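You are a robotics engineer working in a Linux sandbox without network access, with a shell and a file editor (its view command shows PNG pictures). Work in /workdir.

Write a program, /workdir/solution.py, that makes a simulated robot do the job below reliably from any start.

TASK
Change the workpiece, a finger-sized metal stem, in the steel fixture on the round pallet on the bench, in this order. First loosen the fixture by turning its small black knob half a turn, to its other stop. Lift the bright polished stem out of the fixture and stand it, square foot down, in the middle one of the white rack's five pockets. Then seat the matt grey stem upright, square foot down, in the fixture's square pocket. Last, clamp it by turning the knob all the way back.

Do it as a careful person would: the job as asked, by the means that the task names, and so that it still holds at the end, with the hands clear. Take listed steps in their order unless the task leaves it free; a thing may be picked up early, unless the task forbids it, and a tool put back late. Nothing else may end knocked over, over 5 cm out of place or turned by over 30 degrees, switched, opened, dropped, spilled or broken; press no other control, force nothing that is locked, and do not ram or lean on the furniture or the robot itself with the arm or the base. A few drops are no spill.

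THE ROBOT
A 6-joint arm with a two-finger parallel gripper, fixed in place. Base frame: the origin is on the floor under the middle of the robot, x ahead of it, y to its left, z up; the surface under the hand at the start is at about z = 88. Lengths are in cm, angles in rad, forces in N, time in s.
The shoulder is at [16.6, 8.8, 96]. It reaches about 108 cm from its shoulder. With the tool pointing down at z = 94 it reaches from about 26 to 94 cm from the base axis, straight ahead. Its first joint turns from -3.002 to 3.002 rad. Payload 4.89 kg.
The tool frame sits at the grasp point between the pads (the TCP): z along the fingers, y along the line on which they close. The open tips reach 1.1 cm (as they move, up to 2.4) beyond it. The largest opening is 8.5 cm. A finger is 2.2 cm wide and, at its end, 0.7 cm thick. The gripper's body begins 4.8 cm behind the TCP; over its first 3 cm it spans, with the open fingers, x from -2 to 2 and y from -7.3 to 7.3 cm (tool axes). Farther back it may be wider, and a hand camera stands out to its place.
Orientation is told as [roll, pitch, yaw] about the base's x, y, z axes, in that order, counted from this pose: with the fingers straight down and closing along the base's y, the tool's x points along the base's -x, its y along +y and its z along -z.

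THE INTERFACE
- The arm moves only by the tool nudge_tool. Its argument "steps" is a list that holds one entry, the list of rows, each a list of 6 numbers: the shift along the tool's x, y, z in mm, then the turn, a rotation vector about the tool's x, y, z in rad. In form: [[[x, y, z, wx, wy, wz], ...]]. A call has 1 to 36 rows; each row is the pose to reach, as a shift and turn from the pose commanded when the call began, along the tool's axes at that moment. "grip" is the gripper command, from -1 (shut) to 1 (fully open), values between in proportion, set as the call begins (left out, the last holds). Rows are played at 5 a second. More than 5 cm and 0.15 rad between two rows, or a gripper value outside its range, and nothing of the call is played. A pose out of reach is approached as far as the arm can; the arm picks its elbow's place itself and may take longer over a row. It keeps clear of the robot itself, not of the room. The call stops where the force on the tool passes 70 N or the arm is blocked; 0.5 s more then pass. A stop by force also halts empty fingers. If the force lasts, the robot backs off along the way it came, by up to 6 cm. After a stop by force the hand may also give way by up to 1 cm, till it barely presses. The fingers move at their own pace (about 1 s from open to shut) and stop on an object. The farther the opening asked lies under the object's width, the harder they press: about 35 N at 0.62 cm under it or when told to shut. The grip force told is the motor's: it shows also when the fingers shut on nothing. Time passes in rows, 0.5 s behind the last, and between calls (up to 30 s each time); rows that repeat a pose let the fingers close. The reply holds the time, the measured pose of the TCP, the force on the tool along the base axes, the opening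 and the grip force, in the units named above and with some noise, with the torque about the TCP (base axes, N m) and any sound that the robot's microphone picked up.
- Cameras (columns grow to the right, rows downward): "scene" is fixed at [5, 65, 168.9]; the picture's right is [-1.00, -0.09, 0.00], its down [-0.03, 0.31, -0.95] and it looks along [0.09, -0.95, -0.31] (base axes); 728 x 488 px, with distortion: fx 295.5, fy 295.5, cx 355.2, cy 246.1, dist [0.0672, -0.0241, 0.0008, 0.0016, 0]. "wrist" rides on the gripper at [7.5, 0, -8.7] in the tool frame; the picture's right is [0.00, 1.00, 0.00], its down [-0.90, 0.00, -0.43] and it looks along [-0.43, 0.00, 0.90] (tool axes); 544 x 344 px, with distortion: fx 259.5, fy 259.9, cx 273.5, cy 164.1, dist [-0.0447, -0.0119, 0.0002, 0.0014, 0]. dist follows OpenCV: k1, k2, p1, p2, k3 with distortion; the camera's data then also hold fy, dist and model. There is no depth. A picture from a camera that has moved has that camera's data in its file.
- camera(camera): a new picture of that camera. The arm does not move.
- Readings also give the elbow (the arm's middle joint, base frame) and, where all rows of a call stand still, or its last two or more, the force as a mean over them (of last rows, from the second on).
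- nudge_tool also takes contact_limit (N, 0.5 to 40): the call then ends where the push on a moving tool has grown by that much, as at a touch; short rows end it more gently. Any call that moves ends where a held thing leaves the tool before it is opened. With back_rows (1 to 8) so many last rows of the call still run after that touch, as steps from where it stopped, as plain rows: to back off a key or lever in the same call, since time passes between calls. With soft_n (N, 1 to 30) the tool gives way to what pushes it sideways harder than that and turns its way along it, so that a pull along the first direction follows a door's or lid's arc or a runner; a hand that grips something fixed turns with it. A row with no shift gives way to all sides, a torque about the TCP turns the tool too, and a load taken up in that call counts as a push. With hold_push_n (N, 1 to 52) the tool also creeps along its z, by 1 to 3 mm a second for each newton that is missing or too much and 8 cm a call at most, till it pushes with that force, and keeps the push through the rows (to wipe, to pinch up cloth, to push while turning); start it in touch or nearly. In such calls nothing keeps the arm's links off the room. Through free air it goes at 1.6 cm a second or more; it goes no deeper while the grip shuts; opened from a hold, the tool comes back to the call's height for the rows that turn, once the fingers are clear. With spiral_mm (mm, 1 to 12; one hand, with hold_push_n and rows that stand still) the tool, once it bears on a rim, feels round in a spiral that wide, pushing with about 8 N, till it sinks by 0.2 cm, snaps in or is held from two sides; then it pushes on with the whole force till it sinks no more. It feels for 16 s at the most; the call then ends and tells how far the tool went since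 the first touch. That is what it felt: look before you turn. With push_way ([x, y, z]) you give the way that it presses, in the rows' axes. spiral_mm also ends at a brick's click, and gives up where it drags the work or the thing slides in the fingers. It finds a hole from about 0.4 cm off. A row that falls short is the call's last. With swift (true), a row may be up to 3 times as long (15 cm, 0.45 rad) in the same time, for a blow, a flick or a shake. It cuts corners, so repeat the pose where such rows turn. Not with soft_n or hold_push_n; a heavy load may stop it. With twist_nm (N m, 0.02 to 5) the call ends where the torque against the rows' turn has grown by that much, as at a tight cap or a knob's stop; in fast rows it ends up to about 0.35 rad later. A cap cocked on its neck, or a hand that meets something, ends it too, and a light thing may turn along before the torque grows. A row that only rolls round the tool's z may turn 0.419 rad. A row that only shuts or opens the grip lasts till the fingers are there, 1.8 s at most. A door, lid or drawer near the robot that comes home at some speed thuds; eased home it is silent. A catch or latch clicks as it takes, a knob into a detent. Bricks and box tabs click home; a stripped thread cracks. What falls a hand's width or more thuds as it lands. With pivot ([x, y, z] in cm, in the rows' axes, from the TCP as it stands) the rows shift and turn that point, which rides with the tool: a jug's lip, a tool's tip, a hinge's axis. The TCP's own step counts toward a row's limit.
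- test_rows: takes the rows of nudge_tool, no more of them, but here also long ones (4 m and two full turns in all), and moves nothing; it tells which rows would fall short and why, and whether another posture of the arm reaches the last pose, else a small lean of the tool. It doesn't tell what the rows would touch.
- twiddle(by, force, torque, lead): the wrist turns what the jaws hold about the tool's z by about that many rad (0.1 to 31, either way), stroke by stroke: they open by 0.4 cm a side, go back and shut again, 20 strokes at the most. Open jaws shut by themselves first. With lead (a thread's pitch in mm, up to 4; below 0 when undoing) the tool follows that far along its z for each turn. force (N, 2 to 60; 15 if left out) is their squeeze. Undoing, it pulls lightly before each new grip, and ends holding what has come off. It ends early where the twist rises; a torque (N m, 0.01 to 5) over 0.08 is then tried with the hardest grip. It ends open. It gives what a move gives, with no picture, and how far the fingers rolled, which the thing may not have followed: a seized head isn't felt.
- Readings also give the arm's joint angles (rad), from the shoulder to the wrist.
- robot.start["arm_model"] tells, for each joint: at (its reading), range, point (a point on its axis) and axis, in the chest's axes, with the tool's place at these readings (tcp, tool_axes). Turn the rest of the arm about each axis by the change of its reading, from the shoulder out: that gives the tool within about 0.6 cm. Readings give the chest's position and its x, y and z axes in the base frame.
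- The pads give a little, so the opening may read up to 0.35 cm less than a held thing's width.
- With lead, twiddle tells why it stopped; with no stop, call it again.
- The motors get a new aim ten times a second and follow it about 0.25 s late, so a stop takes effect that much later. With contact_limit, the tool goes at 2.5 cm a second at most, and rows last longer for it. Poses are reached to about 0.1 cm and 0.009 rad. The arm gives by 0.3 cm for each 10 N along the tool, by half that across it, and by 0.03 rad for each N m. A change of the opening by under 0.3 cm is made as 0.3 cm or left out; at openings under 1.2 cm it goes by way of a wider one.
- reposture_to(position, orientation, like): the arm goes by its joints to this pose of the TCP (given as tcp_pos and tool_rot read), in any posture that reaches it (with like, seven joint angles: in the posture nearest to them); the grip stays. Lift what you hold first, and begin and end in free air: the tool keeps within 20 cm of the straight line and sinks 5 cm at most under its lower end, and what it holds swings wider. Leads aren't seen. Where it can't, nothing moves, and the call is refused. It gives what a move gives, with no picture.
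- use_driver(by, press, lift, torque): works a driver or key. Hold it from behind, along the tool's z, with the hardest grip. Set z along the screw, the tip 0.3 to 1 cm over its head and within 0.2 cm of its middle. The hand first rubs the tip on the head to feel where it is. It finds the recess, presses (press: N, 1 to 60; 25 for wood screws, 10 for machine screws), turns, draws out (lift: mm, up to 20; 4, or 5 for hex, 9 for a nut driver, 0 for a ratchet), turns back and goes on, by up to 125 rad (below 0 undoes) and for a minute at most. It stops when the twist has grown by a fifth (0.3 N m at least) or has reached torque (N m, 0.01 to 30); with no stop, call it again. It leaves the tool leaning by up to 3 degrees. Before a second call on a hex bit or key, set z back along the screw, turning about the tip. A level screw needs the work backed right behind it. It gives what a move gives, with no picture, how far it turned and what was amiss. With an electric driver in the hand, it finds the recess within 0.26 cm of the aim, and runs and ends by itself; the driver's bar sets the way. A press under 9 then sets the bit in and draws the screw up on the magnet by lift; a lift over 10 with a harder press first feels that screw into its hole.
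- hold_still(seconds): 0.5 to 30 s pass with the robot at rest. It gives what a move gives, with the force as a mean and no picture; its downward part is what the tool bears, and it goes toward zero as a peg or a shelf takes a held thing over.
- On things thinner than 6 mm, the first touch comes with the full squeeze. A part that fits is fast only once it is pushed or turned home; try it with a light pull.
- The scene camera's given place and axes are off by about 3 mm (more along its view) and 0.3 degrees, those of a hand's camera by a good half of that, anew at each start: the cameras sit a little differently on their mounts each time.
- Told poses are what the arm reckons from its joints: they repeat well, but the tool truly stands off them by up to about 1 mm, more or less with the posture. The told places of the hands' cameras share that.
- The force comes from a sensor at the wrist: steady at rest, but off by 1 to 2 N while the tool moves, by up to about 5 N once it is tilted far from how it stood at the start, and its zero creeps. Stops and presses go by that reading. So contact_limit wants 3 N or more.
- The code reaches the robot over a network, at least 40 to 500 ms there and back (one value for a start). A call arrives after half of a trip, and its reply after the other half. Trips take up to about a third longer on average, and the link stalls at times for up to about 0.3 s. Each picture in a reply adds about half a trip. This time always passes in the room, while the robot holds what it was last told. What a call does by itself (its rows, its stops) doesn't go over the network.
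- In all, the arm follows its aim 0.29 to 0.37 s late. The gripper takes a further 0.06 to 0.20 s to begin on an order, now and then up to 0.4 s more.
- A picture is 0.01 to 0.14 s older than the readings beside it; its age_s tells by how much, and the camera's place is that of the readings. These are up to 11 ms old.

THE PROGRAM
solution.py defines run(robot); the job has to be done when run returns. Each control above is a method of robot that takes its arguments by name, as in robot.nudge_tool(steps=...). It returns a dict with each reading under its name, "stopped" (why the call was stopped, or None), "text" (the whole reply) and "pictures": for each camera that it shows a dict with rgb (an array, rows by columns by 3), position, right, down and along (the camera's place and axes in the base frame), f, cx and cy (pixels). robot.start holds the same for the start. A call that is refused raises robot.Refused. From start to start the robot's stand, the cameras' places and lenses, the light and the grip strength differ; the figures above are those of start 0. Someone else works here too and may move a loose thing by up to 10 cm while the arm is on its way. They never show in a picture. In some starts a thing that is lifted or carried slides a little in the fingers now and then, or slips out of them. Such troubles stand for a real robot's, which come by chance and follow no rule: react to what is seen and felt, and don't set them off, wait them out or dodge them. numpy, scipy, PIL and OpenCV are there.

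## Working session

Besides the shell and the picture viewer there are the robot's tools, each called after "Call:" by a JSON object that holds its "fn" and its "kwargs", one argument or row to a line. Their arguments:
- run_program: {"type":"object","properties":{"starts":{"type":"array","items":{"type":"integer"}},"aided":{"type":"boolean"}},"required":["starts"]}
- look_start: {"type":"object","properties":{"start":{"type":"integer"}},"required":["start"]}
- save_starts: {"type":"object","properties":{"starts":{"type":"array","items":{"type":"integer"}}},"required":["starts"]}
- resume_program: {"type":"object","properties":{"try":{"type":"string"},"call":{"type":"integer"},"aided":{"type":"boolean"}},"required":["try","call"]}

Start 0 reads:
t: 0.0
tcp_pos: [41.8, -22.31, 127.13]
tool_rot: [0.0, 0.0, 0.0]
wrist_force: [0.0, 0.0, 0.0]
moment: [0.0, 0.0, 0.0]
gripper_width: 8.53
grasp_force: 0.1
joint angles: [-0.88, -0.161, 0.0, 1.382, 1.222, 1.571, -0.88]
elbow: [2.19, 5.7, 138.01]
chest position: [-0.01, -0.0, 96.01]
chest axes: [[1.0, 0.0, 0.0], [0.0, 1.0, 0.0], [0.0, 0.0, 1.0]]
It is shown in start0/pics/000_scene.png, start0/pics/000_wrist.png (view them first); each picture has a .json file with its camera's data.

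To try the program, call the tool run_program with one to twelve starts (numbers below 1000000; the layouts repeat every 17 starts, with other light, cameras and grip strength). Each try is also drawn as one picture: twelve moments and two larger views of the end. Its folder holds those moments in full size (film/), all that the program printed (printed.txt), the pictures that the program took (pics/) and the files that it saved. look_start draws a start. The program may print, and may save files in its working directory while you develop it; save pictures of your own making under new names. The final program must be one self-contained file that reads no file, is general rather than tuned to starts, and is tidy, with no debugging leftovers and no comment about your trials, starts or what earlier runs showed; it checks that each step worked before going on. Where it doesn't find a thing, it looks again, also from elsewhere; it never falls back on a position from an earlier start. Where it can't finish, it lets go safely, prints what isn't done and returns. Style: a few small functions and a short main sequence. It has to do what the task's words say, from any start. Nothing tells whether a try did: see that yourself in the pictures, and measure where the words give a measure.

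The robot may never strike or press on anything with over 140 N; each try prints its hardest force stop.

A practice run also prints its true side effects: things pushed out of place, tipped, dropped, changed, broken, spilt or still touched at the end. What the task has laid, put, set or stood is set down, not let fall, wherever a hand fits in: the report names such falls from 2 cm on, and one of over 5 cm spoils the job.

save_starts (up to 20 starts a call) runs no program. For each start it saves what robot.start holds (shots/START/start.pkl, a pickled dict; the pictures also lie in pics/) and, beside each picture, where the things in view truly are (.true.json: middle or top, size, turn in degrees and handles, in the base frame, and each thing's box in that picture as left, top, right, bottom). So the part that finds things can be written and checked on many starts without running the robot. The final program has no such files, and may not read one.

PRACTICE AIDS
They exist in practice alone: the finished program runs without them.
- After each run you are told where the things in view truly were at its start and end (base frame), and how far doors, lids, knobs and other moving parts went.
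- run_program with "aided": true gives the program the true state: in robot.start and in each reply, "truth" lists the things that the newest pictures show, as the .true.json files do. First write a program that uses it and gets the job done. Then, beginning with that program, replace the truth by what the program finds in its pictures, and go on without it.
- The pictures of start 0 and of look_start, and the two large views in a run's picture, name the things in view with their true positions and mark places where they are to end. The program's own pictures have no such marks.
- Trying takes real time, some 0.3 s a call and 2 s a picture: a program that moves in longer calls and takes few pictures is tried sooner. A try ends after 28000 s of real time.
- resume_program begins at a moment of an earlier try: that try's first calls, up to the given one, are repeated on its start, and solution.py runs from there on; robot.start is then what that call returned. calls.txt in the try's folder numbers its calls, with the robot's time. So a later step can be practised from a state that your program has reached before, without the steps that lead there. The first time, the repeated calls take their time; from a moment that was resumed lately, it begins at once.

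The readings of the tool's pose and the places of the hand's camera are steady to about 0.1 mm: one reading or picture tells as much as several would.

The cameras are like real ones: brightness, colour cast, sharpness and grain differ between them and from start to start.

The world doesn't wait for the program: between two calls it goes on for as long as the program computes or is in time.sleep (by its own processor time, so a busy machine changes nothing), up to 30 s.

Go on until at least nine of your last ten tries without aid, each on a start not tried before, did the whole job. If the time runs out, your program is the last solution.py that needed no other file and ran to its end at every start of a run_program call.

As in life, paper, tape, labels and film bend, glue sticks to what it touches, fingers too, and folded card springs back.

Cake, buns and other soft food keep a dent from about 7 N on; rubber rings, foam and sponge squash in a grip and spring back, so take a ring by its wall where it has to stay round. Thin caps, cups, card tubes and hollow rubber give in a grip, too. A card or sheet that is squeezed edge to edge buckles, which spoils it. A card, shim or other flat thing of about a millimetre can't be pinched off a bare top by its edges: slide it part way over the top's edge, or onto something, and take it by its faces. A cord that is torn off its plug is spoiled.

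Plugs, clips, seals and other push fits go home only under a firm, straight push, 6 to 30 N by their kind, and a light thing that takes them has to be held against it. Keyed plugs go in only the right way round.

```bash
cd /workdir; ls -laR . | head -50; cat start0/pics/*.json; nproc; free -g; python3 -c "import cv2, scipy, numpy; print(cv2.__version__, scipy.__version__, numpy.__version__)"
```

```text
.:
total 16
drwxr-xr-x  4 agent agent 4096 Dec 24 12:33 .
drwxr-xr-x 22 root  root  4096 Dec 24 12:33 ..
drwxr-xr-x  2 agent agent 4096 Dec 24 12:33 pics
drwxr-xr-x  3 agent agent 4096 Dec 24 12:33 start0

./pics:
total 8
drwxr-xr-x 2 agent agent 4096 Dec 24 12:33 .
drwxr-xr-x 4 agent agent 4096 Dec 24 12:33 ..

./start0:
total 12
drwxr-xr-x 3 agent agent 4096 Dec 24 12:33 .
drwxr-xr-x 4 agent agent 4096 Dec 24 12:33 ..
drwxr-xr-x 2 agent agent 4096 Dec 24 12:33 pics

./start0/pics:
total 744
drwxr-xr-x 2 agent agent   4096 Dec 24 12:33 .
drwxr-xr-x 3 agent agent   4096 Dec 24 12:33 ..
-rw-r--r-- 1 agent agent    271 Jan  1  1970 000_scene.json
-rw-r--r-- 1 agent agent 473820 Jan  1  1970 000_scene.png
-rw-r--r-- 1 agent agent    275 Jan  1  1970 000_wrist.json
-rw-r--r-- 1 agent agent 266847 Jan  1  1970 000_wrist.png
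{"position": [5.0, 65.0, 168.9], "right": [-0.9957, -0.0926, 0.0], "down": [-0.0286, 0.3072, -0.9512], "along": [0.0881, -0.9471, -0.3085], "f": 295.5, "cx": 355.2, "cy": 246.1, "fy": 295.5, "dist": [0.0672, -0.0241, 0.0008, 0.0016, 0], "model": "radial", "age_s": 0.032}{"position": [34.26, -22.27, 135.82], "right": [0.0012, 1.0, -0.0011], "down": [0.9026, -0.0006, 0.4305], "along": [0.4305, -0.0014, -0.9026], "f": 259.5, "cx": 273.5, "cy": 164.1, "fy": 259.9, "dist": [-0.0447, -0.0119, 0.0002, 0.0014, 0], "model": "radial", "age_s": 0.045}2
               total        used        free      shared  buff/cache   available
Mem:               3           0           3           0           0           3
Swap:              0           0           0
4.12.0 1.16.1 2.3.5
```

View /workdir/start0/pics/000_scene.png

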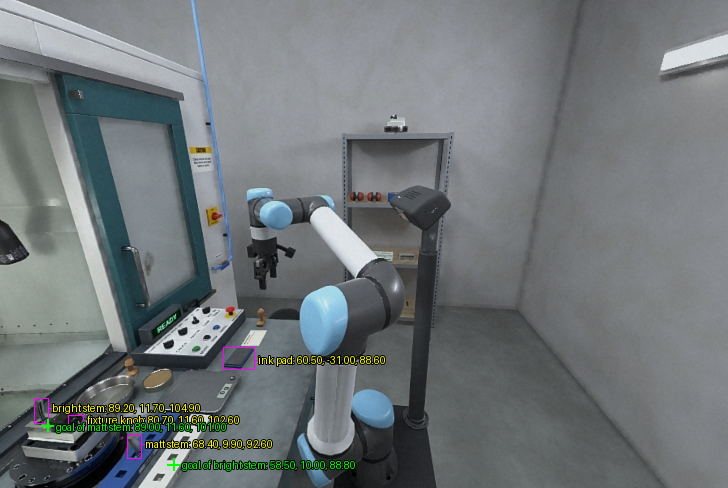

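View /workdir/start0/pics/000_wrist.png

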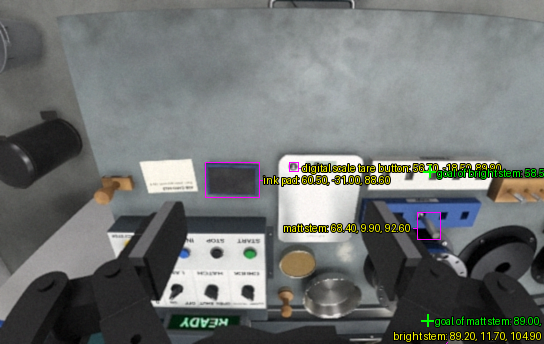

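Call:
{"fn": "save_starts", "kwargs": {
  "starts": [0,1,2,3,4,5,6,7,8,9,10,11,12,13,14,15,16]
}}

```text
shots/0: start.pkl, pics/000_scene.true.json, pics/000_wrist.true.json
shots/1: start.pkl, pics/000_scene.true.json, pics/000_wrist.true.json
shots/2: start.pkl, pics/000_scene.true.json, pics/000_wrist.true.json
shots/3: start.pkl, pics/000_scene.true.json, pics/000_wrist.true.json
shots/4: start.pkl, pics/000_scene.true.json, pics/000_wrist.true.json
shots/5: start.pkl, pics/000_scene.true.json, pics/000_wrist.true.json
shots/6: start.pkl, pics/000_scene.true.json, pics/000_wrist.true.json
shots/7: start.pkl, pics/000_scene.true.json, pics/000_wrist.true.json
shots/8: start.pkl, pics/000_scene.true.json, pics/000_wrist.true.json
shots/9: start.pkl, pics/000_scene.true.json, pics/000_wrist.true.json
shots/10: start.pkl, pics/000_scene.true.json, pics/000_wrist.true.json
shots/11: start.pkl, pics/000_scene.true.json, pics/000_wrist.true.json
shots/12: start.pkl, pics/000_scene.true.json, pics/000_wrist.true.json
shots/13: start.pkl, pics/000_scene.true.json, pics/000_wrist.true.json
shots/14: start.pkl, pics/000_scene.true.json, pics/000_wrist.true.json
shots/15: start.pkl, pics/000_scene.true.json, pics/000_wrist.true.json
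shots/16: start.pkl, pics/000_scene.true.json, pics/000_wrist.true.json
```

Call:
{"fn": "look_start", "kwargs": {
  "start": 1
}}

```text
t: 0.0
tcp_pos: [28.4, 26.43, 133.11]
tool_rot: [0.0, 0.002, 0.0]
wrist_force: [0.0, 0.0, 0.0]
moment: [0.0, 0.0, 0.0]
gripper_width: 8.52
grasp_force: 0.1
joint angles: [0.471, -0.274, 0.0, 1.297, 1.023, 1.571, 0.471]
elbow: [-4.6, -4.6, 136.9]
chest position: [0.0, 0.01, 95.98]
chest axes: [[1.0, -0.0002, 0.0], [0.0002, 1.0, 0.0], [0.0, 0.0, 1.0]]
pictures: runs/002_start1/pics/000_scene.png, runs/002_start1/pics/000_wrist.png
```

```bash
cd /workdir; cat shots/0/pics/*.true.json; echo; python3 -c "
import pickle
d=pickle.load(open('shots/0/start.pkl','rb'))
for k,v in d.items():
    if k=='pictures':
        for c,p in v.items():
            print(c,{a:(b if a!='rgb' else b.shape) for a,b in p.items()})
    else: print(k,repr(v))
"; ls -R shots/0 runs
```

```text
{"time_s": 0.0, "things": [{"name": "fixture knob", "centre": [80.7, 11.6, 102.6], "handles": [[80.4, 11.6, 102.6]], "moves": "turns", "axis": [-1.0, 0.0, 0.0], "pivot": [81.0, 11.6, 102.6], "now": -0.0, "shut_open": [0.0, 180.0], "box": [68, 415, 83, 427]}, {"name": "bright stem", "centre": [89.2, 11.7, 104.9], "size": [1.6, 2.1, 7.7], "yaw": 90.0, "tilt": 0, "foot_top_z": [101.0, 108.7], "box": [34, 398, 48, 423]}, {"name": "finished rack third pocket", "top": [58.5, 10.0, 88.8], "size": [1.7, 2.1], "yaw": -90.0}, {"name": "matt stem", "centre": [68.4, 9.9, 92.6], "size": [1.6, 2.1, 7.7], "yaw": -90.0, "tilt": 0, "foot_top_z": [88.8, 96.5], "box": [127, 435, 141, 458]}, {"name": "fixture pocket", "top": [89.0, 11.6, 101.0], "size": [1.6, 2.0], "yaw": 90.0}, {"name": "digital scale tare button", "centre": [56.7, -18.5, 89.9], "handles": [[56.7, -18.5, 90.1]], "moves":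 "slides", "axis": [0.0, 0.0, -1.0], "now": -0.0, "shut_open": [0.0, 0.2]}, {"name": "ink pad", "centre": [60.5, -31.0, 88.6], "size": [11.0, 7.4, 1.3], "yaw": -92.0, "tilt": 0, "foot_top_z": [88.0, 89.3], "box": [223, 347, 254, 369]}]}{"time_s": 0.0, "things": [{"name": "fixture knob", "centre": [80.7, 11.6, 102.6], "handles": [[80.4, 11.6, 102.6]], "moves": "turns", "axis": [-1.0, 0.0, 0.0], "pivot": [81.0, 11.6, 102.6], "now": -0.0, "shut_open": [0.0, 180.0]}, {"name": "bright stem", "centre": [89.2, 11.7, 104.9], "size": [1.6, 2.1, 7.7], "yaw": 90.0, "tilt": 0, "foot_top_z": [101.0, 108.7], "box": [444, 348, 450, 357]}, {"name": "finished rack third pocket", "top": [58.5, 10.0, 88.8], "size": [1.7, 2.1], "yaw": -90.0}, {"name": "matt stem", "centre": [68.4, 9.9, 92.6], "size": [1.6, 2.1, 7.7], "yaw": -90.0, "tilt": 0, "foot_top_z": [88.8, 96.5], "box": [417, 212, 440, 239]}, {"name": "fixture pocket", "top": [89.0, 11.6, 101.0], "size": [1.6, 2.0], "yaw": 90.0}, {"name": "digital scale tare button", "centre": [56.7, -18.5, 89.9], "handles": [[56.7, -18.5, 90.1]], "moves": "slides", "axis": [0.0, 0.0, -1.0], "now": -0.0, "shut_open": [0.0, 0.2], "box": [289, 162, 298, 171]}, {"name": "ink pad", "centre": [60.5, -31.0, 88.6], "size": [11.0, 7.4, 1.3], "yaw": -92.0, "tilt": 0, "foot_top_z": [88.0, 89.3], "box": [205, 162, 259, 197]}]}
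stopped None
text 't: 0.0\ntcp_pos: [41.8, -22.31, 127.13]\ntool_rot: [0.0, 0.0, 0.0]\nwrist_force: [0.0, 0.0, 0.0]\nmoment: [0.0, 0.0, 0.0]\ngripper_width: 8.53\ngrasp_force: 0.1\njoint angles: [-0.88, -0.161, 0.0, 1.382, 1.222, 1.571, -0.88]\nelbow: [2.19, 5.7, 138.01]\nchest position: [-0.01, -0.0, 96.01]\nchest axes: [[1.0, 0.0, 0.0], [0.0, 1.0, 0.0], [0.0, 0.0, 1.0]]'
t 0.0
tcp_pos [41.8, -22.31, 127.13]
tool_rot [0.0, 0.0, 0.0]
wrist_force [0.0, 0.0, 0.0]
moment [0.0, 0.0, 0.0]
gripper_width 8.53
grasp_force 0.1
joint angles [-0.88, -0.161, 0.0, 1.382, 1.222, 1.571, -0.88]
elbow [2.19, 5.7, 138.01]
chest position [-0.01, -0.0, 96.01]
chest axes [[1.0, 0.0, 0.0], [0.0, 1.0, 0.0], [0.0, 0.0, 1.0]]
scene {'position': array([  5. ,  65. , 168.9]), 'right': array([-0.9957, -0.0926,  0.    ]), 'down': array([-0.0286,  0.3072, -0.9512]), 'along': array([ 0.0881, -0.9471, -0.3085]), 'f': 295.5, 'cx': 355.2, 'cy': 246.1, 'fy': 295.5, 'dist': array([ 0.0672, -0.0241,  0.0008,  0.0016,  0.    ]), 'model': 'radial', 'age_s': 0.032, 'rgb': (488, 728, 3)}
wrist {'position': array([ 34.26, -22.27, 135.82]), 'right': array([ 0.0012,  1.    , -0.0011]), 'down': array([ 9.026e-01, -6.000e-04,  4.305e-01]), 'along': array([ 0.4305, -0.0014, -0.9026]), 'f': 259.5, 'cx': 273.5, 'cy': 164.1, 'fy': 259.9, 'dist': array([-0.0447, -0.0119,  0.0002,  0.0014,  0.    ]), 'model': 'radial', 'age_s': 0.045, 'rgb': (344, 544, 3)}
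arm_model {'at': [-0.88, -0.16092, 0.0, 1.38282, 1.22121, 1.57132, -0.88017], 'range': [[-2.96706, 2.96706], [-1.65806, 1.95477], [0.0, 0.0], [0.03491, 2.86234], [-1.15192, 4.76475], [-2.96706, 2.96706], [-3.05433, 3.05433]], 'point': [[6.0, 0.0, 0.0], [16.64, 8.79, 0.0], [16.64, 8.79, 0.0], [2.2, 5.7, 41.95], [25.67, -22.7, 55.35], [35.46, -14.61, 55.35], [41.82, -22.31, 45.35]], 'axis': [[0.0, 0.0, 1.0], [0.7708, 0.6371, 0.0], [0.0, 0.0, 0.0], [0.7708, 0.6371, 0.0], [-0.7708, -0.6371, 0.0], [-0.6371, 0.7708, 0.0006], [-0.0008, 0.0001, -1.0]], 'slides': [False, False, False, False, False, False, False], 'tcp': [41.81, -22.31, 31.14], 'tool_axes': [[-1.0, -0.0001, 0.0008], [-0.0001, 1.0, 0.0001], [-0.0008, 0.0001, -1.0]]}
runs:
002_start1

runs/002_start1:
pics

runs/002_start1/pics:
000_scene.json
000_scene.png
000_wrist.json
000_wrist.png

shots/0:
pics
start.pkl

shots/0/pics:
000_scene.json
000_scene.png
000_scene.true.json
000_wrist.json
000_wrist.png
000_wrist.true.json
```

View /workdir/runs/002_start1/pics/000_scene.png

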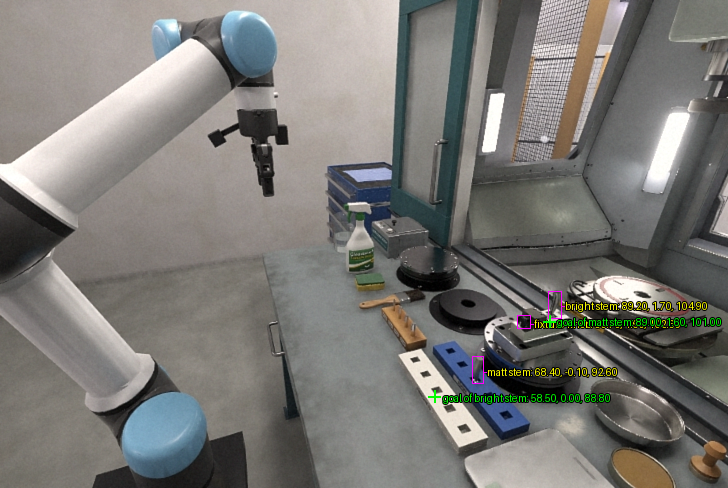

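View /workdir/runs/002_start1/pics/000_wrist.png

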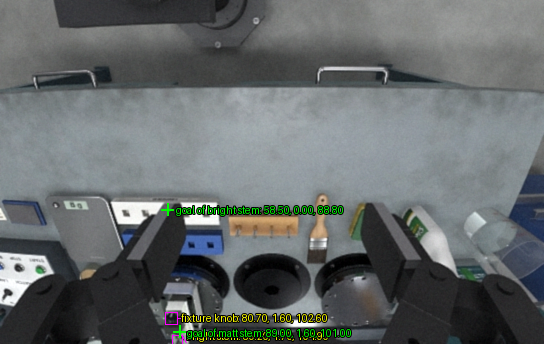

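```bash
cd /workdir; python3 -c "
import json,pickle
for s in range(17):
    d=pickle.load(open(f'shots/{s}/start.pkl','rb'))
    th={}
    for c in ['scene','wrist']:
        for t in json.load(open(f'shots/{s}/pics/000_{c}.true.json'))['things']:
            th[t['name']]=t
    print('---',s,d['tcp_pos'],d['tool_rot'],d['pictures']['scene']['position'],d['pictures']['scene']['rgb'].shape,d['pictures']['scene']['f'],d['pictures']['wrist']['rgb'].shape,d['pictures']['wrist']['f'],d['chest position'], d['arm_model']['point'][1])
    for n,t in th.items():
        print('   ',n,{k:v for k,v in t.items() if k not in('name','box','moves','foot_top_z')})
"
```

```text
--- 0 [41.8, -22.31, 127.13] [0.0, 0.0, 0.0] [  5.   65.  168.9] (488, 728, 3) 295.5 (344, 544, 3) 259.5 [-0.01, -0.0, 96.01] [16.64, 8.79, 0.0]
    fixture knob {'centre': [80.7, 11.6, 102.6], 'handles': [[80.4, 11.6, 102.6]], 'axis': [-1.0, 0.0, 0.0], 'pivot': [81.0, 11.6, 102.6], 'now': -0.0, 'shut_open': [0.0, 180.0]}
    bright stem {'centre': [89.2, 11.7, 104.9], 'size': [1.6, 2.1, 7.7], 'yaw': 90.0, 'tilt': 0}
    finished rack third pocket {'top': [58.5, 10.0, 88.8], 'size': [1.7, 2.1], 'yaw': -90.0}
    matt stem {'centre': [68.4, 9.9, 92.6], 'size': [1.6, 2.1, 7.7], 'yaw': -90.0, 'tilt': 0}
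    fixture pocket {'top': [89.0, 11.6, 101.0], 'size': [1.6, 2.0], 'yaw': 90.0}
    digital scale tare button {'centre': [56.7, -18.5, 89.9], 'handles': [[56.7, -18.5, 90.1]], 'axis': [0.0, 0.0, -1.0], 'now': -0.0, 'shut_open': [0.0, 0.2]}
    ink pad {'centre': [60.5, -31.0, 88.6], 'size': [11.0, 7.4, 1.3], 'yaw': -92.0, 'tilt': 0}
--- 1 [28.4, 26.43, 133.11] [0.0, 0.002, 0.0] [ 22.  -50.  152.9] (488, 728, 3) 354.7 (344, 544, 3) 259.5 [0.0, 0.01, 95.98] [-0.26, 12.3, 0.0]
    fixture knob {'centre': [80.7, 1.6, 102.6], 'handles': [[80.4, 1.6, 102.6]], 'axis': [-1.0, 0.0, 0.0], 'pivot': [81.0, 1.6, 102.6], 'now': -0.0, 'shut_open': [0.0, 180.0]}
    bright stem {'centre': [89.2, 1.7, 104.9], 'size': [1.6, 2.1, 7.7], 'yaw': 90.0, 'tilt': 0}
    finished rack third pocket {'top': [58.5, 0.0, 88.8], 'size': [1.7, 2.1], 'yaw': -90.0}
    matt stem {'centre': [68.4, -0.1, 92.6], 'size': [1.6, 2.1, 7.7], 'yaw': -90.0, 'tilt': 0}
    fixture pocket {'top': [89.0, 1.6, 101.0], 'size': [1.6, 2.0], 'yaw': 90.0}
--- 2 [31.68, 22.45, 136.56] [0.002, 0.0, 0.0] [ 22.   50.  152.9] (488, 728, 3) 287.8 (344, 544, 3) 259.5 [-0.0, -0.01, 95.98] [1.74, 13.13, 0.0]
    fixture knob {'centre': [80.7, 6.6, 102.6], 'handles': [[80.4, 6.6, 102.6]], 'axis': [-1.0, 0.0, 0.0], 'pivot': [81.0, 6.6, 102.6], 'now': -0.0, 'shut_open': [0.0, 180.0]}
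    bright stem {'centre': [89.2, 6.7, 104.9], 'size': [1.6, 2.1, 7.7], 'yaw': 90.0, 'tilt': 0}
    finished rack third pocket {'top': [58.5, 5.0, 88.8], 'size': [1.7, 2.1], 'yaw': -90.0}
    matt stem {'centre': [68.4, 4.9, 92.6], 'size': [1.6, 2.1, 7.7], 'yaw': -90.0, 'tilt': 0}
    fixture pocket {'top': [89.0, 6.6, 101.0], 'size': [1.6, 2.0], 'yaw': 90.0}
--- 3 [38.47, 27.78, 124.55] [0.002, -0.002, 0.0] [ 22.   65.  168.9] (488, 728, 3) 315.4 (344, 544, 3) 259.5 [0.01, -0.02, 96.02] [0.78, 12.77, 0.0]
    fixture knob {'centre': [80.7, 11.6, 102.6], 'handles': [[80.4, 11.6, 102.6]], 'axis': [-1.0, 0.0, 0.0], 'pivot': [81.0, 11.6, 102.6], 'now': -0.0, 'shut_open': [0.0, 180.0]}
    bright stem {'centre': [89.2, 11.7, 104.9], 'size': [1.6, 2.1, 7.7], 'yaw': 90.0, 'tilt': 0}
    finished rack third pocket {'top': [58.5, 10.0, 88.8], 'size': [1.7, 2.1], 'yaw': -90.0}
    matt stem {'centre': [68.4, 9.9, 92.6], 'size': [1.6, 2.1, 7.7], 'yaw': -90.0, 'tilt': 0}
    fixture pocket {'top': [89.0, 11.6, 101.0], 'size': [1.6, 2.0], 'yaw': 90.0}
    gauge pin {'centre': [62.0, 40.0, 91.8], 'size': [0.6, 0.6, 6.0], 'yaw': -90.0, 'tilt': 0}
    pin holder {'centre': [62.0, 34.0, 89.4], 'size': [17.0, 5.8, 2.8], 'yaw': -90.0, 'tilt': 0}
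    finished rack {'centre': [58.5, 10.0, 89.2], 'size': [26.0, 6.5, 2.4], 'yaw': -90.0, 'tilt': 0}
--- 4 [43.24, -24.02, 124.54] [0.0, 0.0, 0.0] [  5.   50.  168.9] (488, 728, 3) 373.5 (344, 544, 3) 259.5 [-0.01, -0.01, 96.0] [16.64, 8.79, 0.0]
    fixture knob {'centre': [80.7, 1.6, 102.6], 'handles': [[80.4, 1.6, 102.6]], 'axis': [-1.0, 0.0, 0.0], 'pivot': [81.0, 1.6, 102.6], 'now': -0.0, 'shut_open': [0.0, 180.0]}
    bright stem {'centre': [89.2, 1.7, 104.9], 'size': [1.6, 2.1, 7.7], 'yaw': 90.0, 'tilt': 0}
    finished rack third pocket {'top': [58.5, 0.0, 88.8], 'size': [1.7, 2.1], 'yaw': -90.0}
    matt stem {'centre': [68.4, -0.1, 92.6], 'size': [1.6, 2.1, 7.7], 'yaw': -90.0, 'tilt': 0}
    fixture pocket {'top': [89.0, 1.6, 101.0], 'size': [1.6, 2.0], 'yaw': 90.0}
    digital scale tare button {'centre': [56.7, -28.5, 89.9], 'handles': [[56.7, -28.5, 90.1]], 'axis': [0.0, 0.0, -1.0], 'now': -0.0, 'shut_open': [0.0, 0.2]}
    digital scale {'centre': [65.3, -23.0, 88.9], 'size': [17.0, 22.0, 1.8], 'yaw': -90.0, 'tilt': 0}
    ink pad {'centre': [60.5, -41.0, 88.6], 'size': [11.0, 7.4, 1.3], 'yaw': -92.0, 'tilt': 0}
--- 5 [44.38, 11.95, 126.87] [-0.004, -0.002, 0.0] [  5.   65.  168.9] (488, 728, 3) 342.9 (344, 544, 3) 259.5 [-0.01, 0.01, 96.0] [6.49, 13.79, 0.0]
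    fixture knob {'centre': [80.7, 6.6, 102.6], 'handles': [[80.4, 6.6, 102.6]], 'axis': [-1.0, 0.0, 0.0], 'pivot': [81.0, 6.6, 102.6], 'now': -0.0, 'shut_open': [0.0, 180.0]}
    bright stem {'centre': [89.2, 6.7, 104.9], 'size': [1.6, 2.1, 7.7], 'yaw': 90.0, 'tilt': 0}
    finished rack third pocket {'top': [58.5, 5.0, 88.8], 'size': [1.7, 2.1], 'yaw': -90.0}
    matt stem {'centre': [68.4, 4.9, 92.6], 'size': [1.6, 2.1, 7.7], 'yaw': -90.0, 'tilt': 0}
    fixture pocket {'top': [89.0, 6.6, 101.0], 'size': [1.6, 2.0], 'yaw': 90.0}
    gauge pin {'centre': [62.0, 31.0, 91.8], 'size': [0.8, 0.8, 6.0], 'yaw': -90.0, 'tilt': 0}
    finished rack {'centre': [58.5, 5.0, 89.2], 'size': [26.0, 6.5, 2.4], 'yaw': -90.0, 'tilt': 0}
    pin holder {'centre': [62.0, 29.0, 89.4], 'size': [17.0, 5.8, 2.8], 'yaw': -90.0, 'tilt': 0}
--- 6 [35.55, 15.56, 130.03] [0.002, -0.001, 0.0] [ 22.  -50.  152.9] (488, 728, 3) 288.4 (344, 544, 3) 259.5 [0.0, 0.01, 95.99] [5.03, 13.77, 0.0]
    fixture knob {'centre': [80.7, 11.6, 102.6], 'handles': [[80.4, 11.6, 102.6]], 'axis': [-1.0, 0.0, 0.0], 'pivot': [81.0, 11.6, 102.6], 'now': -0.0, 'shut_open': [0.0, 180.0]}
    bright stem {'centre': [89.2, 11.7, 104.9], 'size': [1.6, 2.1, 7.7], 'yaw': 90.0, 'tilt': 0}
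    finished rack third pocket {'top': [58.5, 10.0, 88.8], 'size': [1.7, 2.1], 'yaw': -90.0}
    matt stem {'centre': [68.4, 9.9, 92.6], 'size': [1.6, 2.1, 7.7], 'yaw': -90.0, 'tilt': 0}
    fixture pocket {'top': [89.0, 11.6, 101.0], 'size': [1.6, 2.0], 'yaw': 90.0}
--- 7 [41.29, 17.53, 127.7] [-0.002, 0.0, 0.0] [  5.  -65.  168.9] (488, 728, 3) 294.9 (344, 544, 3) 259.5 [-0.0, 0.0, 96.01] [4.42, 13.71, 0.0]
    fixture knob {'centre': [80.7, 1.6, 102.6], 'handles': [[80.4, 1.6, 102.6]], 'axis': [-1.0, 0.0, 0.0], 'pivot': [81.0, 1.6, 102.6], 'now': -0.0, 'shut_open': [0.0, 180.0]}
    bright stem {'centre': [89.2, 1.7, 104.9], 'size': [1.6, 2.1, 7.7], 'yaw': 90.0, 'tilt': 0}
    finished rack third pocket {'top': [58.5, 0.0, 88.8], 'size': [1.7, 2.1], 'yaw': -90.0}
    matt stem {'centre': [68.4, -0.1, 92.6], 'size': [1.6, 2.1, 7.7], 'yaw': -90.0, 'tilt': 0}
    fixture pocket {'top': [89.0, 1.6, 101.0], 'size': [1.6, 2.0], 'yaw': 90.0}
    gauge pin {'centre': [62.0, 30.0, 91.8], 'size': [0.6, 0.6, 6.0], 'yaw': -90.0, 'tilt': 0}
    pin holder {'centre': [62.0, 24.0, 89.4], 'size': [17.0, 5.8, 2.8], 'yaw': -90.0, 'tilt': 0}
--- 8 [38.29, -6.61, 135.23] [0.0, 0.0, 0.0] [  5.   65.  152.9] (488, 728, 3) 317.3 (344, 544, 3) 259.5 [-0.02, 0.02, 96.01] [14.02, 11.23, 0.0]
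    fixture knob {'centre': [80.7, 6.6, 102.6], 'handles': [[80.4, 6.6, 102.6]], 'axis': [-1.0, 0.0, 0.0], 'pivot': [81.0, 6.6, 102.6], 'now': -0.0, 'shut_open': [0.0, 180.0]}
    bright stem {'centre': [89.2, 6.7, 104.9], 'size': [1.6, 2.1, 7.7], 'yaw': 90.0, 'tilt': 0}
    finished rack third pocket {'top': [58.5, 5.0, 88.8], 'size': [1.7, 2.1], 'yaw': -90.0}
    matt stem {'centre': [68.4, 4.9, 92.6], 'size': [1.6, 2.1, 7.7], 'yaw': -90.0, 'tilt': 0}
    fixture pocket {'top': [89.0, 6.6, 101.0], 'size': [1.6, 2.0], 'yaw': 90.0}
--- 9 [34.71, 32.26, 126.97] [0.0, 0.0, 0.0] [  5.  -50.  152.9] (488, 728, 3) 312.7 (344, 544, 3) 259.5 [-0.01, -0.02, 96.02] [-0.96, 11.92, 0.0]
    fixture knob {'centre': [80.7, 11.6, 102.6], 'handles': [[80.4, 11.6, 102.6]], 'axis': [-1.0, 0.0, 0.0], 'pivot': [81.0, 11.6, 102.6], 'now': -0.0, 'shut_open': [0.0, 180.0]}
    bright stem {'centre': [89.2, 11.7, 104.9], 'size': [1.6, 2.1, 7.7], 'yaw': 90.0, 'tilt': 0}
    finished rack third pocket {'top': [58.5, 10.0, 88.8], 'size': [1.7, 2.1], 'yaw': -90.0}
    matt stem {'centre': [68.4, 9.9, 92.6], 'size': [1.6, 2.1, 7.7], 'yaw': -90.0, 'tilt': 0}
    fixture pocket {'top': [89.0, 11.6, 101.0], 'size': [1.6, 2.0], 'yaw': 90.0}
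    gauge pin {'centre': [62.0, 28.0, 91.8], 'size': [1.2, 1.2, 6.0], 'yaw': -90.0, 'tilt': 0}
--- 10 [40.59, -24.55, 127.44] [0.0, -0.002, 0.0] [ 22.   50.  168.9] (488, 728, 3) 301.6 (344, 544, 3) 259.5 [-0.0, 0.01, 96.0] [17.14, 8.15, 0.0]
    fixture knob {'centre': [80.7, 1.6, 102.6], 'handles': [[80.4, 1.6, 102.6]], 'axis': [-1.0, 0.0, 0.0], 'pivot': [81.0, 1.6, 102.6], 'now': -0.0, 'shut_open': [0.0, 180.0]}
    bright stem {'centre': [89.2, 1.7, 104.9], 'size': [1.6, 2.1, 7.7], 'yaw': 90.0, 'tilt': 0}
    finished rack third pocket {'top': [58.5, 0.0, 88.8], 'size': [1.7, 2.1], 'yaw': -90.0}
    matt stem {'centre': [68.4, -0.1, 92.6], 'size': [1.6, 2.1, 7.7], 'yaw': -90.0, 'tilt': 0}
    fixture pocket {'top': [89.0, 1.6, 101.0], 'size': [1.6, 2.0], 'yaw': 90.0}
    digital scale tare button {'centre': [56.7, -28.5, 89.9], 'handles': [[56.7, -28.5, 90.1]], 'axis': [0.0, 0.0, -1.0], 'now': -0.0, 'shut_open': [0.0, 0.2]}
--- 11 [30.16, -24.43, 132.62] [0.0, 0.0, 0.0] [  5.   50.  168.9] (488, 728, 3) 355.1 (344, 544, 3) 259.5 [-0.0, 0.01, 96.02] [18.82, 5.12, 0.0]
    fixture knob {'centre': [80.7, 6.6, 102.6], 'handles': [[80.4, 6.6, 102.6]], 'axis': [-1.0, 0.0, 0.0], 'pivot': [81.0, 6.6, 102.6], 'now': -0.0, 'shut_open': [0.0, 180.0]}
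    bright stem {'centre': [89.2, 6.7, 104.9], 'size': [1.6, 2.1, 7.7], 'yaw': 90.0, 'tilt': 0}
    finished rack third pocket {'top': [58.5, 5.0, 88.8], 'size': [1.7, 2.1], 'yaw': -90.0}
    matt stem {'centre': [68.4, 4.9, 92.6], 'size': [1.6, 2.1, 7.7], 'yaw': -90.0, 'tilt': 0}
    fixture pocket {'top': [89.0, 6.6, 101.0], 'size': [1.6, 2.0], 'yaw': 90.0}
--- 12 [44.8, 15.13, 126.83] [0.0, 0.0, 0.0] [ 22.   65.  152.9] (488, 728, 3) 322.2 (344, 544, 3) 259.5 [-0.02, -0.01, 96.0] [5.39, 13.79, 0.0]
    fixture knob {'centre': [80.7, 1.6, 102.6], 'handles': [[80.4, 1.6, 102.6]], 'axis': [-1.0, 0.0, 0.0], 'pivot': [81.0, 1.6, 102.6], 'now': -0.0, 'shut_open': [0.0, 180.0]}
    bright stem {'centre': [89.2, 1.7, 104.9], 'size': [1.6, 2.1, 7.7], 'yaw': 90.0, 'tilt': 0}
    finished rack third pocket {'top': [58.5, 0.0, 88.8], 'size': [1.7, 2.1], 'yaw': -90.0}
    matt stem {'centre': [68.4, -0.1, 92.6], 'size': [1.6, 2.1, 7.7], 'yaw': -90.0, 'tilt': 0}
    fixture pocket {'top': [89.0, 1.6, 101.0], 'size': [1.6, 2.0], 'yaw': 90.0}
    gauge pin {'centre': [62.0, 30.0, 91.8], 'size': [0.6, 0.6, 6.0], 'yaw': -90.0, 'tilt': 0}
    pin holder {'centre': [62.0, 24.0, 89.4], 'size': [17.0, 5.8, 2.8], 'yaw': -90.0, 'tilt': 0}
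    finished rack {'centre': [58.5, 0.0, 89.2], 'size': [26.0, 6.5, 2.4], 'yaw': -90.0, 'tilt': 0}
--- 13 [32.18, 21.65, 124.55] [0.0, 0.0, 0.0] [ 22.   50.  152.9] (488, 728, 3) 313.1 (344, 544, 3) 259.5 [-0.01, 0.01, 95.99] [2.12, 13.24, 0.0]
    fixture knob {'centre': [80.7, 6.6, 102.6], 'handles': [[80.4, 6.6, 102.6]], 'axis': [-1.0, 0.0, 0.0], 'pivot': [81.0, 6.6, 102.6], 'now': -0.0, 'shut_open': [0.0, 180.0]}
    bright stem {'centre': [89.2, 6.7, 104.9], 'size': [1.6, 2.1, 7.7], 'yaw': 90.0, 'tilt': 0}
    finished rack third pocket {'top': [58.5, 5.0, 88.8], 'size': [1.7, 2.1], 'yaw': -90.0}
    matt stem {'centre': [68.4, 4.9, 92.6], 'size': [1.6, 2.1, 7.7], 'yaw': -90.0, 'tilt': 0}
    fixture pocket {'top': [89.0, 6.6, 101.0], 'size': [1.6, 2.0], 'yaw': 90.0}
    gauge pin {'centre': [62.0, 27.0, 91.8], 'size': [1.0, 1.0, 6.0], 'yaw': -90.0, 'tilt': 0}
--- 14 [38.63, -3.45, 130.24] [0.0, -0.002, 0.0] [ 22.  -65.  152.9] (488, 728, 3) 279.3 (344, 544, 3) 259.5 [0.01, -0.01, 96.01] [12.94, 11.93, 0.0]
    fixture knob {'centre': [80.7, 6.6, 102.6], 'handles': [[80.4, 6.6, 102.6]], 'axis': [-1.0, 0.0, 0.0], 'pivot': [81.0, 6.6, 102.6], 'now': -0.0, 'shut_open': [0.0, 180.0]}
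    bright stem {'centre': [89.2, 6.7, 104.9], 'size': [1.6, 2.1, 7.7], 'yaw': 90.0, 'tilt': 0}
    finished rack third pocket {'top': [58.5, 5.0, 88.8], 'size': [1.7, 2.1], 'yaw': -90.0}
    matt stem {'centre': [68.4, 4.9, 92.6], 'size': [1.6, 2.1, 7.7], 'yaw': -90.0, 'tilt': 0}
    fixture pocket {'top': [89.0, 6.6, 101.0], 'size': [1.6, 2.0], 'yaw': 90.0}
--- 15 [28.12, 26.73, 133.64] [0.0, 0.002, 0.0] [ 22.  -65.  152.9] (488, 728, 3) 296.9 (344, 544, 3) 259.5 [0.01, 0.01, 95.99] [-0.41, 12.22, 0.0]
    fixture knob {'centre': [80.7, 6.6, 102.6], 'handles': [[80.4, 6.6, 102.6]], 'axis': [-1.0, 0.0, 0.0], 'pivot': [81.0, 6.6, 102.6], 'now': -0.0, 'shut_open': [0.0, 180.0]}
    bright stem {'centre': [89.2, 6.7, 104.9], 'size': [1.6, 2.1, 7.7], 'yaw': 90.0, 'tilt': 0}
    finished rack third pocket {'top': [58.5, 5.0, 88.8], 'size': [1.7, 2.1], 'yaw': -90.0}
    matt stem {'centre': [68.4, 4.9, 92.6], 'size': [1.6, 2.1, 7.7], 'yaw': -90.0, 'tilt': 0}
    fixture pocket {'top': [89.0, 6.6, 101.0], 'size': [1.6, 2.0], 'yaw': 90.0}
--- 16 [37.57, -21.27, 130.27] [0.0, -0.002, 0.0] [  5.  -65.  152.9] (488, 728, 3) 348.7 (344, 544, 3) 259.5 [0.01, -0.01, 96.0] [17.25, 8.0, 0.0]
    fixture knob {'centre': [80.7, 6.6, 102.6], 'handles': [[80.4, 6.6, 102.6]], 'axis': [-1.0, 0.0, 0.0], 'pivot': [81.0, 6.6, 102.6], 'now': -0.0, 'shut_open': [0.0, 180.0]}
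    bright stem {'centre': [89.2, 6.7, 104.9], 'size': [1.6, 2.1, 7.7], 'yaw': 90.0, 'tilt': 0}
    finished rack third pocket {'top': [58.5, 5.0, 88.8], 'size': [1.7, 2.1], 'yaw': -90.0}
    matt stem {'centre': [68.4, 4.9, 92.6], 'size': [1.6, 2.1, 7.7], 'yaw': -90.0, 'tilt': 0}
    fixture pocket {'top': [89.0, 6.6, 101.0], 'size': [1.6, 2.0], 'yaw': 90.0}
    digital scale tare button {'centre': [56.7, -23.5, 89.9], 'handles': [[56.7, -23.5, 90.1]], 'axis': [0.0, 0.0, -1.0], 'now': -0.0, 'shut_open': [0.0, 0.2]}
```

```bash
cd /workdir; mkdir -p tmp; python3 -c "
import pickle,cv2,numpy as np
for c in ['scene','wrist']:
  for part,rng in enumerate([range(0,9),range(9,17)]):
    ims=[]
    for s in rng:
        d=pickle.load(open(f'shots/{s}/start.pkl','rb'))
        im=cv2.resize(d['pictures'][c]['rgb'][:,:,::-1],(600,400))
        cv2.putText(im,str(s),(10,30),0,1,(0,255,255),2)
        ims.append(im)
    while len(ims)<9: ims.append(ims[0]*0)
    cv2.imwrite(f'tmp/all_{c}{part}.png',np.vstack([np.hstack(ims[i:i+3]) for i in (0,3,6)]))
"
```

```text
(no output)
```

View /workdir/tmp/all_scene0.png

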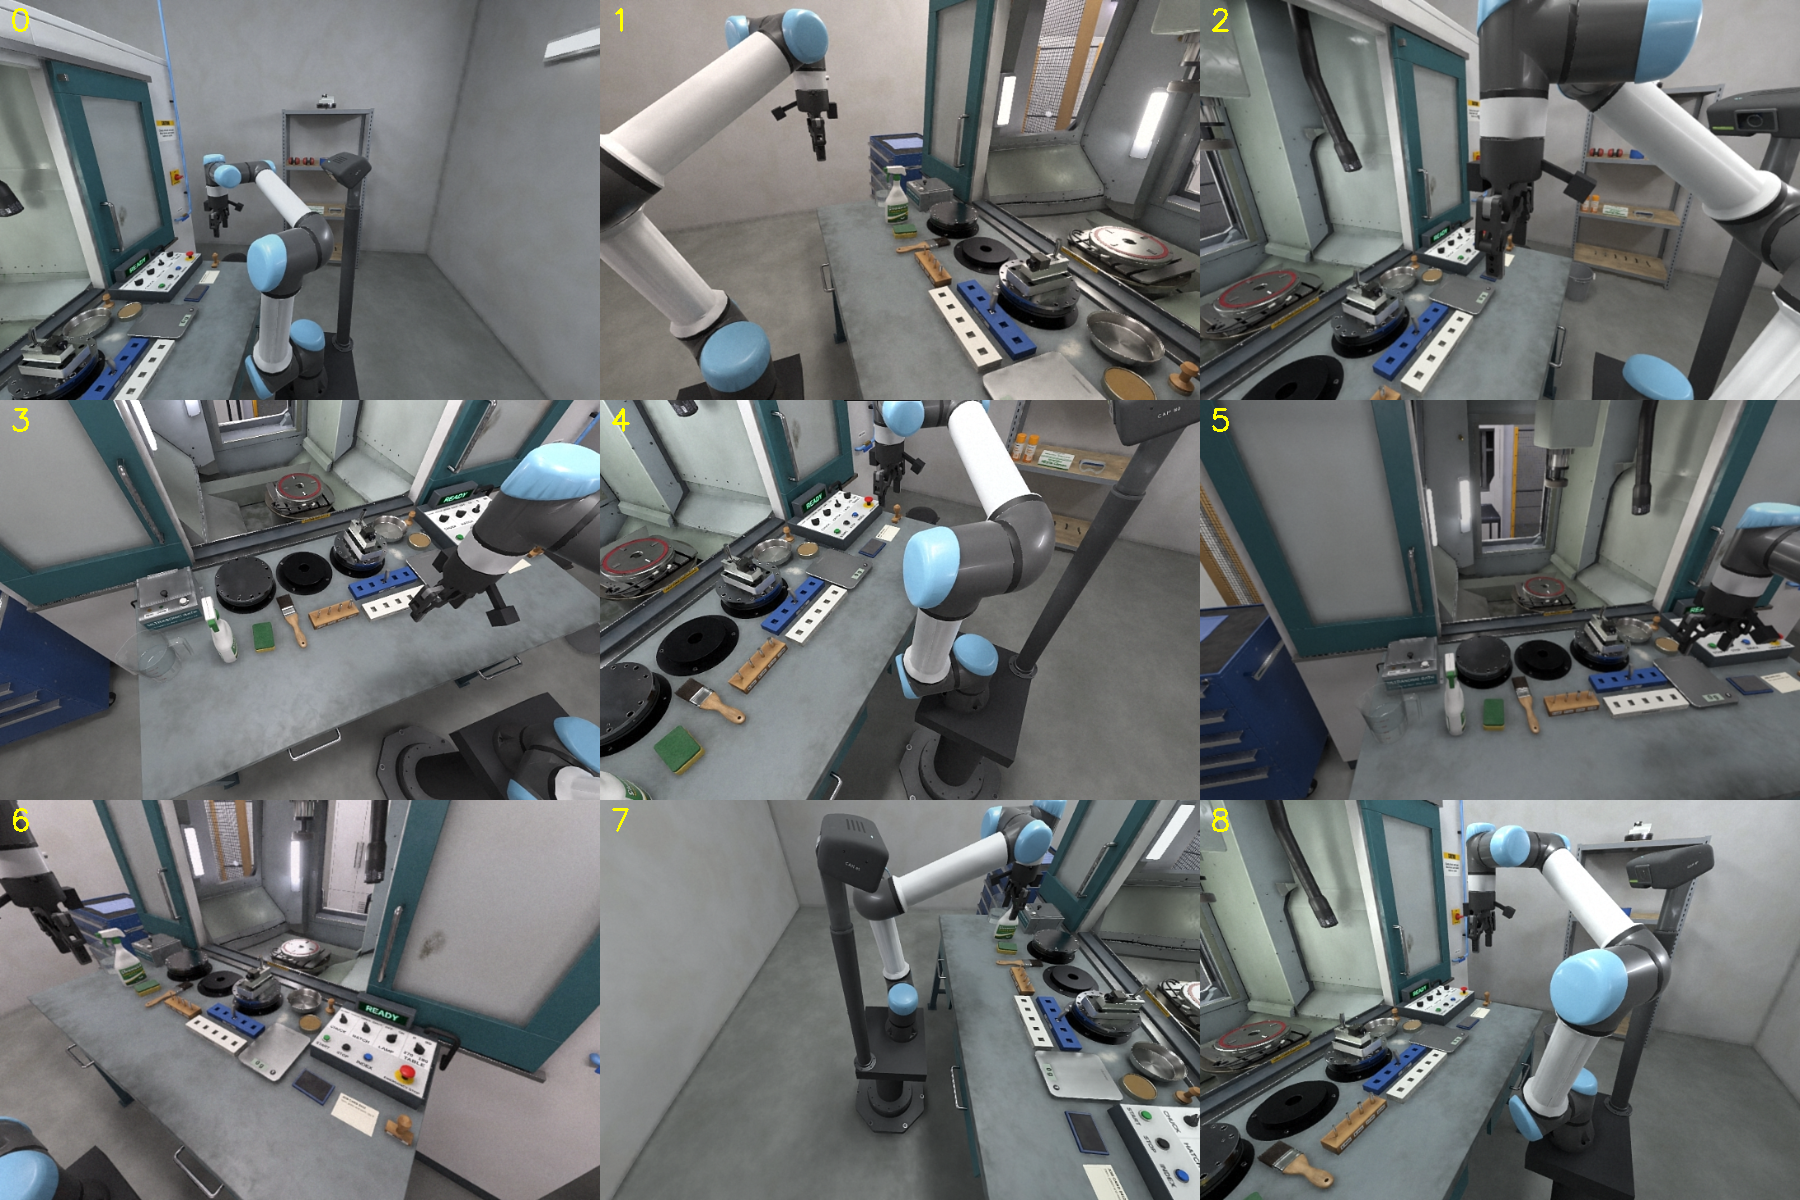

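View /workdir/tmp/all_wrist0.png

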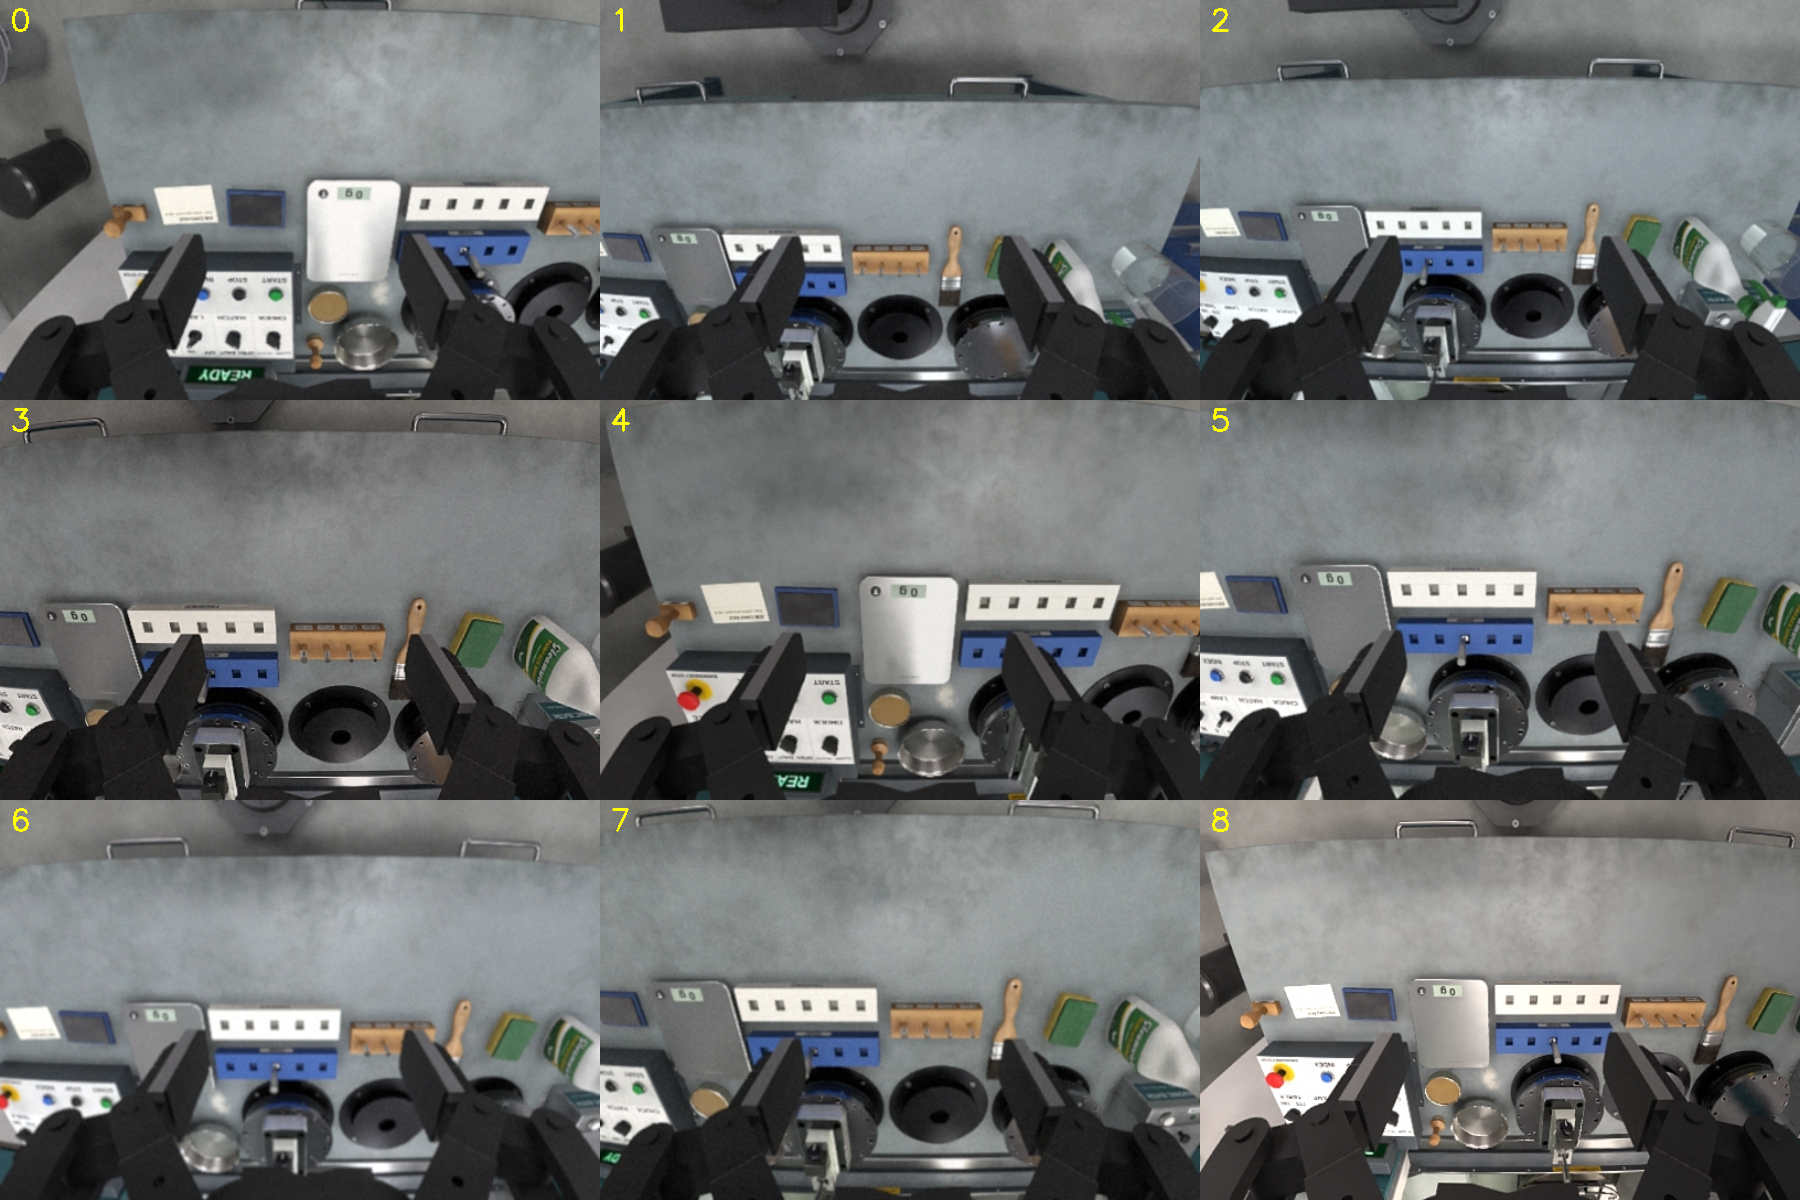

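```bash
cd /workdir; cat > lib_motion.py <<'EOF'
import numpy as np, cv2, pickle
from scipy.spatial.transform import Rotation as Rot
R0 = np.diag([-1.0, 1.0, -1.0])
def rot_of(rpy): return Rot.from_euler("xyz", rpy).as_matrix() @ R0
def rpy_of(R): return Rot.from_matrix(R @ R0).as_euler("xyz")
def about(axis, a): return Rot.from_rotvec(np.array(axis,float)*a).as_matrix()
class Arm:
    def __init__(s, robot):
        s.robot=robot; s.last=robot.start
        s.p=np.array(s.last["tcp_pos"],float); s.R=rot_of(s.last["tool_rot"])
        s.n=0
    def sync(s):
        s.p=np.array(s.last["tcp_pos"],float); s.R=rot_of(s.last["tool_rot"])
    def rows(s,p,R,step=4.0,turn=0.13):
        d=s.R.T@(np.array(p)-s.p); w=Rot.from_matrix(s.R.T@R).as_rotvec()
        n=int(max(1,np.ceil(np.linalg.norm(d)/step),np.ceil(np.linalg.norm(w)/turn)))
        return [list(np.r_[10*d,w]*(i+1)/n) for i in range(n)]
    def go(s,p,R=None,step=4.0,turn=0.13,hold=1,**kw):
        R=s.R if R is None else R
        rows=s.rows(p,R,step,turn)
        if len(rows)>34:
            s.go((s.p+np.array(p))/2, s.R@Rot.from_rotvec(Rot.from_matrix(s.R.T@R).as_rotvec()/2).as_matrix(),step,turn,0,**kw)
            return s.go(p,R,step,turn,hold,**kw)
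        rows+= [rows[-1]]*hold
        s.last=s.robot.nudge_tool(steps=[[[float(v) for v in r] for r in rows]],**kw)
        s.p=np.array(p,float); s.R=R
        print("go",np.round(p,2),np.round(rpy_of(R),3),kw,"->",s.last["tcp_pos"],s.last["tool_rot"],"F",s.last["wrist_force"],"w",s.last["gripper_width"],s.last["stopped"],s.last["joint angles"])
        if s.last["stopped"]: print(s.last["text"]); s.sync()
        return s.last
    def snap(s,name,cam="wrist"):
        r=s.robot.camera(camera=cam)
        pickle.dump(r,open(f"{name}.pkl","wb"))
        return r
EOF
cat lib_motion.py > solution.py; cat >> solution.py <<'EOF'
def run(robot):
    a=Arm(robot)
    T={t["name"]:t for t in robot.start["truth"]} if isinstance(robot.start["truth"],list) else robot.start["truth"]
    print(T)
    y=T["finished rack third pocket"]["top"][1]
    r=a.go([55,y,122],R0); print(r["text"]); print(r.keys(), r["pictures"].keys())
    a.snap("a0")
    a.go([62,y,104],R0); a.snap("a1")
    a.go([70,y,104],R0); a.snap("a2")
    a.go([70,y,118],R0); a.snap("a3")
    a.go([83,y+1.6,114],R0); a.snap("a4")
    a.go([89,y+1.6,113],R0); a.snap("a5")
    a.go([70,y+1.6,118],R0)
    Rs=about([0,0,1],np.pi/2)@R0
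    a.go([70,y+1.6,118],Rs)
    a.go([85,y+1.6,113],Rs); a.snap("a6")
    a.go([70,y+1.6,118],Rs)
    a.go([70,y+1.6,118],R0)
    Rt=about([0,1,0],-0.7)@R0
    a.go([70,y+1.6,112],Rt); a.snap("a7")
    a.go([76,y+1.6,108],Rt); a.snap("a8")
    a.snap("s8","scene")
EOF
```

```text
(no output)
```

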